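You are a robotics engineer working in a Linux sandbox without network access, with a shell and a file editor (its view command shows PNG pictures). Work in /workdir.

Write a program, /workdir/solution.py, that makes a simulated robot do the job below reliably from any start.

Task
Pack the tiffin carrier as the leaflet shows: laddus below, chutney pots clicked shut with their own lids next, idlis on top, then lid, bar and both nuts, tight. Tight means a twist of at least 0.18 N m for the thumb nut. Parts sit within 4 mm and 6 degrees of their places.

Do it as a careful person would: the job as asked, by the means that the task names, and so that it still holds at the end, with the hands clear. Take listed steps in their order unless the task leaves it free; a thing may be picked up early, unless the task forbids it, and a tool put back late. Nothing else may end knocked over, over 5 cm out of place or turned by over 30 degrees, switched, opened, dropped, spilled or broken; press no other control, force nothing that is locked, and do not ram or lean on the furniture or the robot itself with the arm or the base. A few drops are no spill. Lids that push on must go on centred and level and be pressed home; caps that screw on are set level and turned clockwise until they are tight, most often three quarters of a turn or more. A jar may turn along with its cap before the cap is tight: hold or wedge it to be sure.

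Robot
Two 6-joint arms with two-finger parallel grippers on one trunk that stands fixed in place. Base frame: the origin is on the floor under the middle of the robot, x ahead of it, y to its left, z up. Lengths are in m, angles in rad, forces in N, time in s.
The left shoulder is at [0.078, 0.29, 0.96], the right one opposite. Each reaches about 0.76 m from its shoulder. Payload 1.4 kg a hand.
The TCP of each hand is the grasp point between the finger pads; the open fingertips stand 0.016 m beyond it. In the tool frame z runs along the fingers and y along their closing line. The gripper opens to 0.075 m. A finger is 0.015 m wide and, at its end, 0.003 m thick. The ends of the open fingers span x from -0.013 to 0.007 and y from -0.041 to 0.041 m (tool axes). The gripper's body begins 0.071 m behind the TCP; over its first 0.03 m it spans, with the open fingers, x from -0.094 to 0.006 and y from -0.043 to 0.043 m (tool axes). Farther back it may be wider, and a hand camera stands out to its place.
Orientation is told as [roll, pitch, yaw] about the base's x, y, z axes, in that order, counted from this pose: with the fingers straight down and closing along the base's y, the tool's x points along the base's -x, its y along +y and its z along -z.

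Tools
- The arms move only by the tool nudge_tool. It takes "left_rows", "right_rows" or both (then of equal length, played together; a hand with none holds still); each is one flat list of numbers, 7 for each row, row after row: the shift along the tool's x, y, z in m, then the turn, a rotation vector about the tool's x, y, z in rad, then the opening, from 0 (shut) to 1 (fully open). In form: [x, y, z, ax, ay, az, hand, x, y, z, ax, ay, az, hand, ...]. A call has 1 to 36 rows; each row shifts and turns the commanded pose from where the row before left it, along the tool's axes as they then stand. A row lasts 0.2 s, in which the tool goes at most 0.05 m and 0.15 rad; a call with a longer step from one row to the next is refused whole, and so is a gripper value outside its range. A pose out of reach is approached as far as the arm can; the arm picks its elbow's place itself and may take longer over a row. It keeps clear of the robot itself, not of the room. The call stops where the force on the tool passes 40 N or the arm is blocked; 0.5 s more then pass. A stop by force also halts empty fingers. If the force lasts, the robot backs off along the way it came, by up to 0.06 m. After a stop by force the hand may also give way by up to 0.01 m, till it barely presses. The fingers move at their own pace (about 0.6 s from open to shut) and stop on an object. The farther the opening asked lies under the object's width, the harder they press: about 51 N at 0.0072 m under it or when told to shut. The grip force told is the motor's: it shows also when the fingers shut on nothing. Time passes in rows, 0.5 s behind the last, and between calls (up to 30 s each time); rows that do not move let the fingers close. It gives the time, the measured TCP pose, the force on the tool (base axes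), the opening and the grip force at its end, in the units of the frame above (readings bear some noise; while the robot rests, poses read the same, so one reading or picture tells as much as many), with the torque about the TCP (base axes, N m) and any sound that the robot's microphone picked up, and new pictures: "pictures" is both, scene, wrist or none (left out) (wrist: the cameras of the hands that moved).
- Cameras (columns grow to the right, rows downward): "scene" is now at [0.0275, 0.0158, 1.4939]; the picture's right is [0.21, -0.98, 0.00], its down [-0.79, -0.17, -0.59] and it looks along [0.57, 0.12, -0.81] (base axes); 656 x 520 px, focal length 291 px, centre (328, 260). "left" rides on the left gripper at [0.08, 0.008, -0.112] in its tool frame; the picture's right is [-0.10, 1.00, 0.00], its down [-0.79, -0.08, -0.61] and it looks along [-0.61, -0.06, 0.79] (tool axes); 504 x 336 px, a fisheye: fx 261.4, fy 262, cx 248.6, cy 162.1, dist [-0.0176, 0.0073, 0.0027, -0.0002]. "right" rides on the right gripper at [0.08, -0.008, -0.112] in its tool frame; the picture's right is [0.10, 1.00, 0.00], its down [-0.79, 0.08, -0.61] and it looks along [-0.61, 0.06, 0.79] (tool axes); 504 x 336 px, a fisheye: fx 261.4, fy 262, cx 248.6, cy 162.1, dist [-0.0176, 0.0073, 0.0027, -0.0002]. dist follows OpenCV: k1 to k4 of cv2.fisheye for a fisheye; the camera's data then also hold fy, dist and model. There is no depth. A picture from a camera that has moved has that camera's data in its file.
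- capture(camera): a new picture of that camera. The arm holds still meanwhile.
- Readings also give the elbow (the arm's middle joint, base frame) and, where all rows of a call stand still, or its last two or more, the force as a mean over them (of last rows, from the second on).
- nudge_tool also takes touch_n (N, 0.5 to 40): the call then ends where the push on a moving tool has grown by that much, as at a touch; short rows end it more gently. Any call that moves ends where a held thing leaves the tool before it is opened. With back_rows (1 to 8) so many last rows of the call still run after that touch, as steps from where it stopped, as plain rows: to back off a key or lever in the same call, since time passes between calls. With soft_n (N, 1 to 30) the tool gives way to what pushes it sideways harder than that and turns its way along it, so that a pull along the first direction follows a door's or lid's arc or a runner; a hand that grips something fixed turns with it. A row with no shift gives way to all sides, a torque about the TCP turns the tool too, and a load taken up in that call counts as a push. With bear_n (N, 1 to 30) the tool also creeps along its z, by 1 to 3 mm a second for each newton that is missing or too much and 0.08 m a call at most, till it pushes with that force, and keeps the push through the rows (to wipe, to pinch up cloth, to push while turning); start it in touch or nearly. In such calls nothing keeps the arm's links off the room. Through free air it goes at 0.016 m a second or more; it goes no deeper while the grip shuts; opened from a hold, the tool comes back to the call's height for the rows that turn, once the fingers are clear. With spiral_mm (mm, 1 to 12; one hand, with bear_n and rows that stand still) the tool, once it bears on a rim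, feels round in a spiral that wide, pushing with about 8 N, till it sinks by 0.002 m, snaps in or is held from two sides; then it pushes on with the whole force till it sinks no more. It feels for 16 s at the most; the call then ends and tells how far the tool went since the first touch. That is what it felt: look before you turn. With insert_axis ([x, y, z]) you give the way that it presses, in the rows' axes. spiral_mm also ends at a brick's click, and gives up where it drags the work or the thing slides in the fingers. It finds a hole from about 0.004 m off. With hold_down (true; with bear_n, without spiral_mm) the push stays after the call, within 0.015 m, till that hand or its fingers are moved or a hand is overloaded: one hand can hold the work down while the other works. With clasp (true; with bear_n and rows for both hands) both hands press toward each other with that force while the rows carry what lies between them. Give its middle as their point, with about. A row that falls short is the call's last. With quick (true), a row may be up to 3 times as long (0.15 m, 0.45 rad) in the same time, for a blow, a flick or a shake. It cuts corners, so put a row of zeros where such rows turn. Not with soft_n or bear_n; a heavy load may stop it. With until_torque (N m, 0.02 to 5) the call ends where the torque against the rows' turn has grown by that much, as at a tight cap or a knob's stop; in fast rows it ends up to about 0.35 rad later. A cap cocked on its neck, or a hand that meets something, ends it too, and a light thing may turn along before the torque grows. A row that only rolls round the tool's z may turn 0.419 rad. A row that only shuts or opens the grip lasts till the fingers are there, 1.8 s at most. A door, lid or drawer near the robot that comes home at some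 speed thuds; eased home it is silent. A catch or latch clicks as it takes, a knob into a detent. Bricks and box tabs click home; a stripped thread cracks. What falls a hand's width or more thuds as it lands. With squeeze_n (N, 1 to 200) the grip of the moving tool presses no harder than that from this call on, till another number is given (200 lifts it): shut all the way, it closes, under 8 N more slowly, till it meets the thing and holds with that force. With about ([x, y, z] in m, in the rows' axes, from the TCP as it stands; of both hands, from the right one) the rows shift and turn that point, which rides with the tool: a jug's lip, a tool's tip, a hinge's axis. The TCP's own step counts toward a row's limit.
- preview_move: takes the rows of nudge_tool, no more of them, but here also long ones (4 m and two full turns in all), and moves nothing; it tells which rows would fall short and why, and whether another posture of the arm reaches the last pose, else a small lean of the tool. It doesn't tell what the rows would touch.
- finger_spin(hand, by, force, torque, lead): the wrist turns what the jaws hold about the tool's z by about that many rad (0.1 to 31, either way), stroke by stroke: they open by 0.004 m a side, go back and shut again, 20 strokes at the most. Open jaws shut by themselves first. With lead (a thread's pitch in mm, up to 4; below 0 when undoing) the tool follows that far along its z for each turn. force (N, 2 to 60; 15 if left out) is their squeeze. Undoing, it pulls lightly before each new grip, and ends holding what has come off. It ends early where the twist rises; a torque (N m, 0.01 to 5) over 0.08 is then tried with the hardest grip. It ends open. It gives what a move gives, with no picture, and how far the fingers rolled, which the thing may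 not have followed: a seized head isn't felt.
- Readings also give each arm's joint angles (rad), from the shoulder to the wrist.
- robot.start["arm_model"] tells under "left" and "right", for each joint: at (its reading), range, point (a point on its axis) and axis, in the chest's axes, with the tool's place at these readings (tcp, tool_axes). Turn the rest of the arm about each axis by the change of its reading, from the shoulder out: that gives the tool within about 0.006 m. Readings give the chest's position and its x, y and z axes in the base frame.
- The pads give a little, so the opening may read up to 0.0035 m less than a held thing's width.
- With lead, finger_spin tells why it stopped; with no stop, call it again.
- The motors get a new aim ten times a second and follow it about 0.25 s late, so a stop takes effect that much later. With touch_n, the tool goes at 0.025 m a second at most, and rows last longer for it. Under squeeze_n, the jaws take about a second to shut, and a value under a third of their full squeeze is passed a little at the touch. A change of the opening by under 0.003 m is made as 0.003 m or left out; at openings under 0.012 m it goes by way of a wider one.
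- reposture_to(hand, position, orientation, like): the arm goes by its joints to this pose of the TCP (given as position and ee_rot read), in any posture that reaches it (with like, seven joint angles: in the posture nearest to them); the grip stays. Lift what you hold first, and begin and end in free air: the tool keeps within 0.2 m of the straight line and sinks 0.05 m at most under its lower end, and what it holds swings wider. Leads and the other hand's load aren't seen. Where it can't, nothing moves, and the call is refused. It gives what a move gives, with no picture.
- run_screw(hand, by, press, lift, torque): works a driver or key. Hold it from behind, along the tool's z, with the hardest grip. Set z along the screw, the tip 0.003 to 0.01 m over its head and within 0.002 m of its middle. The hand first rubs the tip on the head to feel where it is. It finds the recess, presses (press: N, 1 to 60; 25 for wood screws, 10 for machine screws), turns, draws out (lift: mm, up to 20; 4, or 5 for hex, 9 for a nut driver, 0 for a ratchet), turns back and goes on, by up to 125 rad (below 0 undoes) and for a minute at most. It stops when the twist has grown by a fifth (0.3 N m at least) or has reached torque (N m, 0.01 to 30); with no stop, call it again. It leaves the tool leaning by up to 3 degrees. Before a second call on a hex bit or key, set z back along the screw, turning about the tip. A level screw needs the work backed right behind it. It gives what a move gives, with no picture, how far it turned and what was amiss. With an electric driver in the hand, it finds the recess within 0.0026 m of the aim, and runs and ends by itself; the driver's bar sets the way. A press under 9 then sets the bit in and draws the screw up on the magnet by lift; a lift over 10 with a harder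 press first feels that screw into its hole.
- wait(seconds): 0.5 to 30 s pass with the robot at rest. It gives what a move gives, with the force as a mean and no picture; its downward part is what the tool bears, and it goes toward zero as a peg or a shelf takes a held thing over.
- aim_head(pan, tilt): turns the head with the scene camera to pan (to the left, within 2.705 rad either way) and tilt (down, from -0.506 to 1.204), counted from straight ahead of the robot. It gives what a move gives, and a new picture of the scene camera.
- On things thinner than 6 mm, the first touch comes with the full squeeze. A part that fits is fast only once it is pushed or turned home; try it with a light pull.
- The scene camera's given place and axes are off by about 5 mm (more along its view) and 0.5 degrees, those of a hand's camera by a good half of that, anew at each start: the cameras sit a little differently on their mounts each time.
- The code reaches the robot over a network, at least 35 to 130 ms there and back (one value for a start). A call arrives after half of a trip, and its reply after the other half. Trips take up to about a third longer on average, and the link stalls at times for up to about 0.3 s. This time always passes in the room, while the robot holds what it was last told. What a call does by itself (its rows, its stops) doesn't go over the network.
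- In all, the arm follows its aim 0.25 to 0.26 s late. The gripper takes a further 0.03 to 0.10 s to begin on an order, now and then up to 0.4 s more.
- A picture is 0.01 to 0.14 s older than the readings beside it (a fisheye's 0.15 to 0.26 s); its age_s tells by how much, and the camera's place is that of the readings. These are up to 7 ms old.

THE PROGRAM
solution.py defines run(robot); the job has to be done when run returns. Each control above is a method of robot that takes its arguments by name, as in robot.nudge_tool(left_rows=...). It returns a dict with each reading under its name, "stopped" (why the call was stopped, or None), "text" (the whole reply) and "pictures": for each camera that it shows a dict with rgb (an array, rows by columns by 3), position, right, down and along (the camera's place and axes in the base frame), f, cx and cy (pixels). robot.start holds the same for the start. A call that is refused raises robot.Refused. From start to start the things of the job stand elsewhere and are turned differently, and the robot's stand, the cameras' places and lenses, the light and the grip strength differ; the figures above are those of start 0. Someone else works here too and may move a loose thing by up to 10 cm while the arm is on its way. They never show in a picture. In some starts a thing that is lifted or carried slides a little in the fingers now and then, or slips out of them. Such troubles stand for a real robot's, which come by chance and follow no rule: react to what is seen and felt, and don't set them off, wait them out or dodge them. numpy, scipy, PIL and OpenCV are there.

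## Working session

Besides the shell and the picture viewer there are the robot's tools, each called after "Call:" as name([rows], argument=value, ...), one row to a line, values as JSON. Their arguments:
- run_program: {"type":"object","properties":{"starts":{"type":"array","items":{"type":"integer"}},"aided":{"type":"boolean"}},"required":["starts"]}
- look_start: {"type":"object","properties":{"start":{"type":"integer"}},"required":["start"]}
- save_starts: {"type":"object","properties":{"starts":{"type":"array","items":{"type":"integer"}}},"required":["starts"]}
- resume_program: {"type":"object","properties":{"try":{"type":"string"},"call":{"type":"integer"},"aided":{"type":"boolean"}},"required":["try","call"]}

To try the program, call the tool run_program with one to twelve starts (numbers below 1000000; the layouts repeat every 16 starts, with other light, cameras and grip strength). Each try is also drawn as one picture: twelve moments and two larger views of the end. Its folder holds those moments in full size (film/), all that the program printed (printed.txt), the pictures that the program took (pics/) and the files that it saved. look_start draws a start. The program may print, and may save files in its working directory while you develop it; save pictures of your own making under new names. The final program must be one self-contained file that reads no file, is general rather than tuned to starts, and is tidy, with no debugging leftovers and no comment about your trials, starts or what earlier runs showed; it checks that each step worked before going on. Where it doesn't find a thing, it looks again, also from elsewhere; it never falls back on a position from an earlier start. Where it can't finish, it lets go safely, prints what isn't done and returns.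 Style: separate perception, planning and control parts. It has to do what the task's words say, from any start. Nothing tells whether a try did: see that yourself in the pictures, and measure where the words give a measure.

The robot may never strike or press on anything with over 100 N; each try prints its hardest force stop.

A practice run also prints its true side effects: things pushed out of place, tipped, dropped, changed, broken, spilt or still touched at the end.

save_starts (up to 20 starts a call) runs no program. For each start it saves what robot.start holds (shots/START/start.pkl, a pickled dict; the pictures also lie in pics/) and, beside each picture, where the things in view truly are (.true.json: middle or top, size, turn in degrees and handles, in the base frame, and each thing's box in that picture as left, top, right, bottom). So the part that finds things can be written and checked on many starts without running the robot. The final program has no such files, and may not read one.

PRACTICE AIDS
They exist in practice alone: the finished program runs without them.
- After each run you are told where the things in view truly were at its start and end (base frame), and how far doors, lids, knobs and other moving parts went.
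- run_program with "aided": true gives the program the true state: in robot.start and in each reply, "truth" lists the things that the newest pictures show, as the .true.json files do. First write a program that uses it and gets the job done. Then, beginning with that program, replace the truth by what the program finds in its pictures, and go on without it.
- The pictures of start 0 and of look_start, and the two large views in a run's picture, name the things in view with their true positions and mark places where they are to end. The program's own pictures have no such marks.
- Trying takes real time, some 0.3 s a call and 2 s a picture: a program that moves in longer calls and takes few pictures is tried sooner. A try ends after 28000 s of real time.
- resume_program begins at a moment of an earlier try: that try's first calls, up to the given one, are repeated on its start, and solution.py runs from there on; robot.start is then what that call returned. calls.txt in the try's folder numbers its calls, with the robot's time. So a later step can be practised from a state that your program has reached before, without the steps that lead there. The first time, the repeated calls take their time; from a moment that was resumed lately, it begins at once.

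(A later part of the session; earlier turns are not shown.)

View /workdir/dev/v.png

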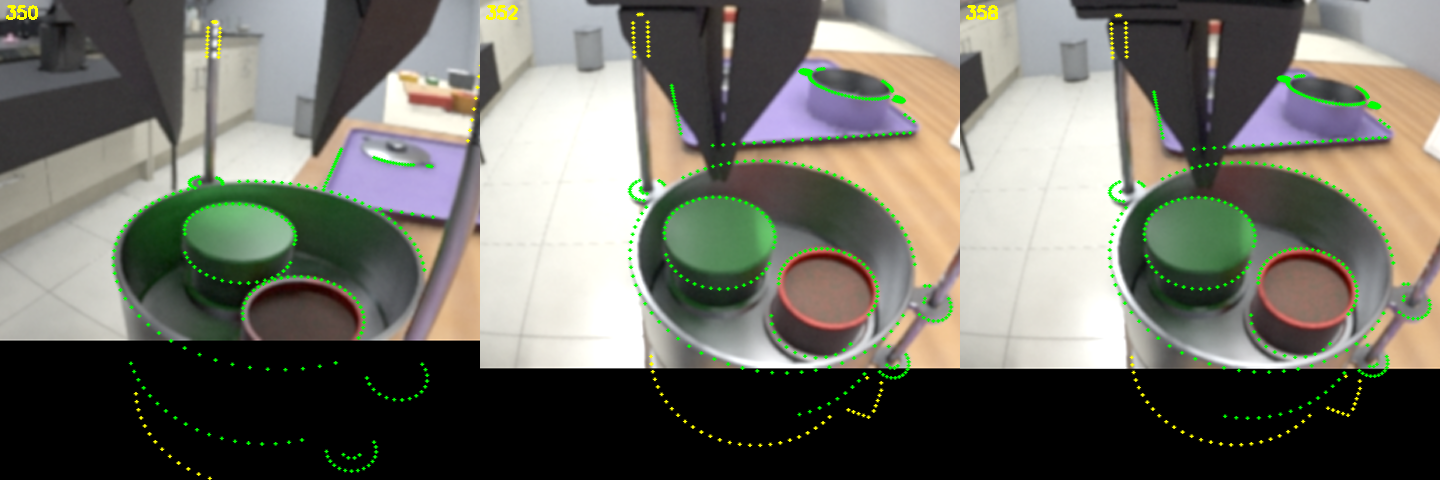

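```bash
cd /workdir; wc -l src/*.py dev/trial.py; cat build.sh; cat src/a_geometry.py src/b_arm.py
```

```text
   167 src/a_geometry.py
   221 src/b_arm.py
   322 src/c_parts.py
   240 src/d_picture.py
   408 src/e_world.py
   329 src/f_plan.py
   348 src/g_control.py
   110 src/h_job.py
   263 src/i_steps.py
   258 src/j_pack.py
    51 dev/trial.py
  2717 total
#!/bin/sh
# dev build: ./build.sh dev NAME  (NAME = function in dev/trial.py) ; final: ./build.sh
cd /workdir
cat src/[a-z]_*.py > dev/allcode.py
if [ "$1" = dev ]; then
printf 'import sys; sys.path.insert(0, "/workdir/dev")\nimport harness\ndef run(robot): harness.main(robot, "%s")\n' "$2" > solution.py
else cp dev/allcode.py solution.py; fi
python3 -m pyflakes dev/allcode.py 2>/dev/null || python3 -m py_compile dev/allcode.py
import cv2
import numpy as np
from scipy import ndimage
from scipy.spatial.transform import Rotation


class Setback(Exception):
    """Something did not go as planned; the step may be tried again."""


class Missing(Setback):
    """A thing is not where it was thought to be."""

    def __init__(self, thing):
        super().__init__(f"the {thing} is not to be seen")
        self.thing = thing


class Stopped(Setback):
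    """The robot ended a move early."""


# =====================================================================================
# Geometry helpers. A pose is a 4 x 4 matrix; lengths are in m, angles in rad.
# =====================================================================================

EX, EY, EZ = np.eye(3)
FINGERS_DOWN = np.diag([-1.0, 1.0, -1.0])


def unit(v):
    v = np.asarray(v, float)
    return v / (np.linalg.norm(v, axis=-1, keepdims=True) + 1e-12)


def wrap(angle, period=2 * np.pi):
    return (angle + period / 2) % period - period / 2


def heading(angle):
    angle = np.asarray(angle, float)
    return np.stack([np.cos(angle), np.sin(angle), np.zeros_like(angle)], -1)


def bearing(v):
    return float(np.arctan2(v[1], v[0]))


def skew(v):
    return np.array([[0.0, -v[2], v[1]], [v[2], 0.0, -v[0]], [-v[1], v[0], 0.0]])


def turn(vector):
    """Rotation matrix of a rotation vector."""
    return cv2.Rodrigues(np.asarray(vector, float).reshape(3, 1))[0]


def turn_vector(R):
    """Rotation vector of a rotation matrix."""
    s = np.array([R[2, 1] - R[1, 2], R[0, 2] - R[2, 0], R[1, 0] - R[0, 1]]) / 2
    sine, cosine = np.linalg.norm(s), (R[0, 0] + R[1, 1] + R[2, 2] - 1) / 2
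    if cosine < -0.9:
        return Rotation.from_matrix(R).as_rotvec()
    return s * (np.arctan2(sine, cosine) / sine) if sine > 1e-9 else s


def orthonormal(M):
    U, _, V = np.linalg.svd(M)
    return U @ V


def pose(R=None, p=None):
    T = np.eye(4)
    if R is not None:
        T[:3, :3] = R
    if p is not None:
        T[:3, 3] = p
    return T


def flat_pose(x, y, z, yaw=0.0):
    return pose(turn(EZ * yaw), (x, y, z))


def inverse(T):
    return pose(T[:3, :3].T, -T[:3, :3].T @ T[:3, 3])


def apply(T, points):
    return np.asarray(points, float) @ T[:3, :3].T + T[:3, 3]


def shifted(T, by):
    return pose(T[:3, :3], T[:3, 3] + by)


def yaw_of(T):
    return bearing(T[:3, 0])


def lean_of(T):
    return float(np.arccos(np.clip(T[2, 2], -1, 1)))


def small_move(x):
    """Pose of a small move, given as shift and rotation vector."""
    return pose(turn(x[3:6]), x[:3])


def move_of(T):
    return np.r_[T[:3, 3], turn_vector(T[:3, :3])]


def adjoint(T):
    """Carries a small move from the frame T into its parent frame."""
    A = np.zeros((6, 6))
    A[:3, :3] = A[3:, 3:] = T[:3, :3]
    A[:3, 3:] = skew(T[:3, 3]) @ T[:3, :3]
    return A


def blend(A, B, t):
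    return pose(A[:3, :3] @ turn(t * turn_vector(A[:3, :3].T @ B[:3, :3])), A[:3, 3] + t * (B[:3, 3] - A[:3, 3]))


def gap(A, B):
    """Distance and angle between two poses."""
    return (float(np.linalg.norm(A[:3, 3] - B[:3, 3])),
            float(np.linalg.norm(turn_vector(A[:3, :3].T @ B[:3, :3]))))


def turned_about(T, point, vector):
    R = turn(vector)
    return pose(R, point - R @ point) @ T


def about(axis, angles):
    """Stack of rotations about one of the coordinate axes."""
    angles = np.asarray(angles, float)
    R = np.zeros(angles.shape + (3, 3))
    i, j = (axis + 1) % 3, (axis + 2) % 3
    R[..., axis, axis] = 1
    R[..., i, i] = R[..., j, j] = np.cos(angles)
    R[..., j, i] = np.sin(angles)
    R[..., i, j] = -R[..., j, i]
    return R


def hand_pose(c):
    """Hand poses from rows of x, y, z, roll, pitch, yaw; at zero angles the fingers point down."""
    c = np.asarray(c, float)
    T = np.zeros(c.shape[:-1] + (4, 4))
    T[..., :3, :3] = about(2, c[..., 5]) @ about(1, c[..., 4]) @ about(0, c[..., 3]) @ FINGERS_DOWN
    T[..., :3, 3] = c[..., :3]
    T[..., 3, 3] = 1
    return T


def hand_coordinates(T):
    return np.r_[T[:3, 3], Rotation.from_matrix(T[:3, :3] @ FINGERS_DOWN).as_euler("xyz")]


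def grid(*axes):
    """All combinations of the given values, one in each row."""
    return np.stack(np.meshgrid(*axes, indexing="ij"), -1).reshape(-1, len(axes)).astype(float)


# =====================================================================================
# Arm model: ideal kinematics, and the errors that lie between readings and real hand.
# =====================================================================================

JOINT_SLOTS = [0, 1, 3, 4, 5, 6]
MAX_OPENING = 0.075
LEAST_SLACK = 0.035     # nearer to its end, a joint does not follow its aim
FULL_SQUEEZE, LIGHT_SQUEEZE, SOFT_SQUEEZE = 200, 12, 3
FINGERTIP = np.array([[0.007, 0.0, 0.016], [-0.008, 0.0, 0.016]])


def read_pose(reply, hand):
    return hand_pose([*reply[hand + "_position"], *reply[hand + "_ee_rot"]])


def camera_pose(shot):
    axes = np.array([shot["right"], shot["down"], shot["along"]], float).T
    return pose(orthonormal(axes), shot["position"])


def finger_spheres():
    """Spheres (x, y, z, radius) that fill the finger on the tool's +y side when it is shut."""
    spheres = []
    for z in (14.5, 11, 7, 3, -2, -7, -12, -18, -25, -33, -42, -54):
        r = np.interp(z, (-65, -50, -12, 16), (11, 10.5, 3, 1.5))
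        back = np.interp(z, (-45, -32, 16), (-88, -55, -8)) + 1.2 * r
        count = int((7.5 - r - back) / max(5, 1.3 * r)) + 2
        spheres += [(x, r, z, r) for x in np.linspace(back, 7.5 - r, count)]
    spheres += [(x, 17, -60, 5) for x in np.linspace(-84, 4, 12)]
    return np.array(spheres) / 1000


FINGER = finger_spheres()
PALM = np.vstack([grid(np.linspace(-78, -10, 5), np.linspace(-29, 29, 4), [-82], [17]),
                  grid(np.linspace(-88, 0, 12), [-39, 39], [-72, -94], [6]),
                  grid([-88, 0], np.linspace(-32, 32, 9), [-72, -94], [6]),
                  grid([-44], [0], [-110, -130, -150], [31])]) / 1000
CAMERA_BOOM = np.vstack([grid(np.linspace(-10, 65, 7), [0], [-126], [10]), [[85, 0, -122, 23]]]) / 1000


def hand_spheres(opening):
    """The gripper and its camera, in the tool frame."""
    finger = FINGER + [0, opening / 2, 0, 0]
    return np.vstack([finger, finger * [1, -1, 1, 1], PALM, CAMERA_BOOM])


def carried(T, spheres):
    """Spheres after a move by a pose, or by each of a stack of poses."""
    centres = spheres[:, :3] @ np.swapaxes(T[..., :3, :3], -1, -2) + T[..., None, :3, 3]
    return np.concatenate([centres, np.broadcast_to(spheres[:, 3:], centres.shape[:-1] + (1,))], -1)


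class Kinematics:
    """Closed-form kinematics of a yaw-pitch-pitch-pitch-yaw-roll arm; works on stacks."""

    def __init__(self, start, hand):
        model = start["arm_model"][hand]
        chest = np.array(start["chest position"], float)
        points = np.array(model["point"])[JOINT_SLOTS] + chest
        axes = unit(np.array(model["axis"])[JOINT_SLOTS])
        tool = pose(orthonormal(np.array(model["tool_axes"]).T), np.array(model["tcp"]) + chest)
        self.limits = np.array(model["range"])[JOINT_SLOTS]
        self.shoulder = np.r_[points[0, :2], points[1, 2]]
        wrist = points[4] + axes[4] * ((points[5] - points[4]) @ axes[4])
        self.links = [np.linalg.norm(b - a) for a, b in
                      zip([self.shoulder, *points[1:4]], [*points[1:4], wrist])]
        self.wrist = apply(inverse(tool), wrist) * [1, 0, 1]
        self.sign, self.zero = np.ones(6), np.zeros(6)
        ideal = self.solve(tool)
        self.sign = np.sign((self.chain(ideal)[2] * axes).sum(1))
        self.zero = ideal - self.sign * np.array(model["at"])[JOINT_SLOTS]

    def chain(self, q):
        """Tool pose, and a point and the direction of each joint's axis."""
        c = np.asarray(q) * self.sign + self.zero
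        swing = about(2, c[..., 0])
        upper, fore, wrist = (swing @ about(1, c[..., 1:k].sum(-1)) for k in (2, 3, 4))
        p1 = self.shoulder + self.links[0] * swing[..., 0]
        p2 = p1 + self.links[1] * upper[..., 2]
        p3 = p2 + self.links[2] * fore[..., 0]
        p4 = p3 - self.links[3] * wrist[..., 2]
        R = wrist @ about(0, c[..., 4]) @ about(2, c[..., 5])
        T = np.zeros(c.shape[:-1] + (4, 4))
        T[..., :3, :3] = R @ FINGERS_DOWN
        T[..., :3, 3] = p4 - T[..., :3, :3] @ self.wrist
        T[..., 3, 3] = 1
        points = np.stack([0 * p1 + self.shoulder, p1, p2, p3, p4, p4], -2)
        axes = np.stack([swing[..., 2]] + [swing[..., 1]] * 3 + [wrist[..., 0], R[..., 2]], -2)
        return T, points, axes * self.sign[:, None]

    def tool(self, q):
        return self.chain(q)[0]

    def solve(self, T):
        """Joint angles for a tool pose; NaN where it is out of reach."""
        w = T[..., :3, 3] + T[..., :3, :3] @ self.wrist - self.shoulder
        c0 = np.arctan2(w[..., 1], w[..., 0])
        M = about(2, -c0) @ T[..., :3, :3] @ FINGERS_DOWN
        c4 = np.arcsin(np.clip(-M[..., 1, 2], -1, 1))
        c5 = np.arctan2(M[..., 1, 0], M[..., 1, 1])
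        pitch = np.arctan2(M[..., 0, 2], M[..., 2, 2])
        ahead = np.hypot(w[..., 0], w[..., 1]) - self.links[0] + self.links[3] * np.sin(pitch)
        up = w[..., 2] + self.links[3] * np.cos(pitch)
        a, b, d = self.links[1], self.links[2], np.hypot(ahead, up)
        with np.errstate(invalid="ignore"):
            c1 = np.arctan2(ahead, up) - np.arccos((a * a + d * d - b * b) / (2 * a * d))
        fore = np.arctan2(a * np.cos(c1) - up, ahead - a * np.sin(c1))
        c = np.stack([c0, c1, fore - c1, pitch - fore, c4, c5], -1)
        return (c - self.zero) * self.sign

    def slack(self, q):
        """Least distance of any joint from its end, the stretched elbow included."""
        room = np.minimum(q - self.limits[:, 0], self.limits[:, 1] - q).min(-1)
        bend = q[..., 2] * self.sign[2] + self.zero[2] + np.pi / 2
        return np.nan_to_num(np.minimum(room, (bend - 0.3) / 3), nan=-1.0)

    def weight_torques(self, q):
        """Rough torque of the links' weight about each joint."""
        T, P, A = self.chain(q)
        hand = T[..., :3, 3] + T[..., :3, :3] @ [-0.04, 0.0, -0.09]
        middles = np.concatenate([(P[..., :5, :] + P[..., 1:, :]) / 2, hand[..., None, :]], -2)
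        weights = 9.81 * np.array([0.0, 1.2, 1.0, 0.45, 0.4, 0.9])
        borne = np.triu(np.tile(weights, (6, 1)))
        lever = borne @ middles - borne.sum(1)[:, None] * P
        return (np.cross(lever, -EZ) * A).sum(-1)


class ArmModel:
    """Where the hand and its camera really are, given the readings and learnt errors."""

    OFFSET, BASE, SAG, PLAY, DRIFT, MOUNT = (slice(6 * i, 6 * i + 6) for i in range(6))
    USUAL = np.r_[np.zeros(12), 0.0, 0.0006, 0.0005, 0.005, 0.005, 0.0,
                  0.0025, 0.0, 0.0, 0.0005, 0.002, 0.001, np.zeros(12)]
    DRIFT_SPREAD = np.array([0.0005] * 3 + [0.0016] * 3)
    SPREAD = np.r_[0.015, 0.02, 0.02, 0.05, 0.04, 0.05,
                   0.012, 0.008, 0.008, 0.015, 0.025, 0.015,
                   0.0, 0.001, 0.0015, 0.005, 0.005, 0.0,
                   0.0015, 0.0005, 0.0005, 0.001, 0.001, 0.001,
                   DRIFT_SPREAD,
                   0.003, 0.003, 0.003, 0.004, 0.004, 0.004]

    def __init__(self, start, hand):
        self.hand = hand
        self.kin = Kinematics(start, hand)
        self.errors = self.USUAL.copy()
        self.side = np.zeros(6)
        self.q = np.array(start[hand + "_joint angles"])[JOINT_SLOTS]
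        self.read(start)
        self.stated_mount = inverse(read_pose(start, hand)) @ camera_pose(start["pictures"][hand])

    def read(self, reply, way=()):
        """Takes new readings; way lists joint angles that were passed since the last."""
        q = np.array(reply[self.hand + "_joint angles"])[JOINT_SLOTS]
        T, P, A = self.kin.chain(q)
        told = read_pose(reply, self.hand)
        J = np.vstack([np.cross(A, T[:3, 3] - P).T / 1e-4, A.T / 4e-4, np.eye(6) / 8e-4])
        miss = np.r_[(told[:3, 3] - T[:3, 3]) / 1e-4, turn_vector(told[:3, :3] @ T[:3, :3].T) / 4e-4, np.zeros(6)]
        for passed in [*way, q + np.linalg.lstsq(J, miss, rcond=None)[0]]:
            self.side = self.side_after(self.side, passed - self.q)
            self.q = passed
        self.opening = float(reply[self.hand + "_grip_width"])

    def side_after(self, side, step):
        """Which flank of its play each joint lies on (-1 to 1) after a step."""
        return np.clip(side + step / np.maximum(self.errors[self.PLAY], 0.001), -1, 1)

    def base(self):
        at = pose(p=self.kin.shoulder)
        return at @ small_move(self.errors[self.BASE]) @ inverse(at)

    def bend(self, q, side):
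        e = self.errors
        return e[self.OFFSET] + e[self.SAG] * self.kin.weight_torques(q) - e[self.PLAY] * side

    def tool(self, q=None):
        q = self.q if q is None else q
        return self.base() @ self.kin.tool(q + self.bend(q, self.side)) @ small_move(self.errors[self.DRIFT])

    def mount(self):
        return self.stated_mount @ small_move(self.errors[self.MOUNT])

    def camera(self):
        return self.tool() @ self.mount()

    def solve(self, T, side=0.0):
        """Readings at which the real hand is at T."""
        links = self.kin.solve(inverse(self.base()) @ T @ inverse(small_move(self.errors[self.DRIFT])))
        return links - self.bend(links - self.errors[self.OFFSET], side)

    def slack(self, T):
        return self.kin.slack(self.solve(T))

    def within_reach(self, T):
        """A pose, leaned outward about the fingertips as far as the wrist needs to get there."""
        tips = apply(T, FINGERTIP.mean(0))
        axis, leans = heading(bearing(tips - self.kin.shoulder) - np.pi / 2), np.arange(0, 0.2, 0.01)
        leaned = np.array([turned_about(T, tips, axis * lean) for lean in leans])
        return leaned[np.argmax(np.minimum(self.slack(leaned), LEAST_SLACK) - 0.2 * leans)]

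    def link_spheres(self, q):
        """Spheres that fill the arm from its shoulder to its wrist."""
        P = apply(self.base(), self.kin.chain(q + self.errors[self.OFFSET])[1])
        ahead = unit(np.cross(P[..., 4, :] - P[..., 3, :], np.cross(P[..., 2, :] - P[..., 1, :],
                                                                    P[..., 3, :] - P[..., 2, :])))
        centres = [P[..., j, :] + t * (P[..., j + 1, :] - P[..., j, :]) for j in (1, 2) for t in np.arange(6) / 6]
        centres += [P[..., 3, :], P[..., 4, :], P[..., 4, :] + 0.045 * ahead]
        radii = np.array([0.055] * 7 + [0.045] * 6 + [0.038, 0.032])
        centres = np.stack(centres, -2)
        return np.concatenate([centres, np.broadcast_to(radii[:, None], centres.shape[:-1] + (1,))], -1)

    def spheres(self):
        return np.vstack([carried(self.tool(), hand_spheres(self.opening)), self.link_spheres(self.q)])

    def sensitivity(self):
        """How the real hand moves (base axes) with each of the errors."""
        _, P, A = self.kin.chain(self.q + self.bend(self.q, self.side))
        joints = adjoint(self.base()) @ np.vstack([np.cross(P, A).T, A.T])
        return np.hstack([joints, adjoint(pose(p=self.kin.shoulder)), joints * self.kin.weight_torques(self.q),
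                          -joints * self.side, adjoint(self.tool()), np.zeros((6, 6))])
```

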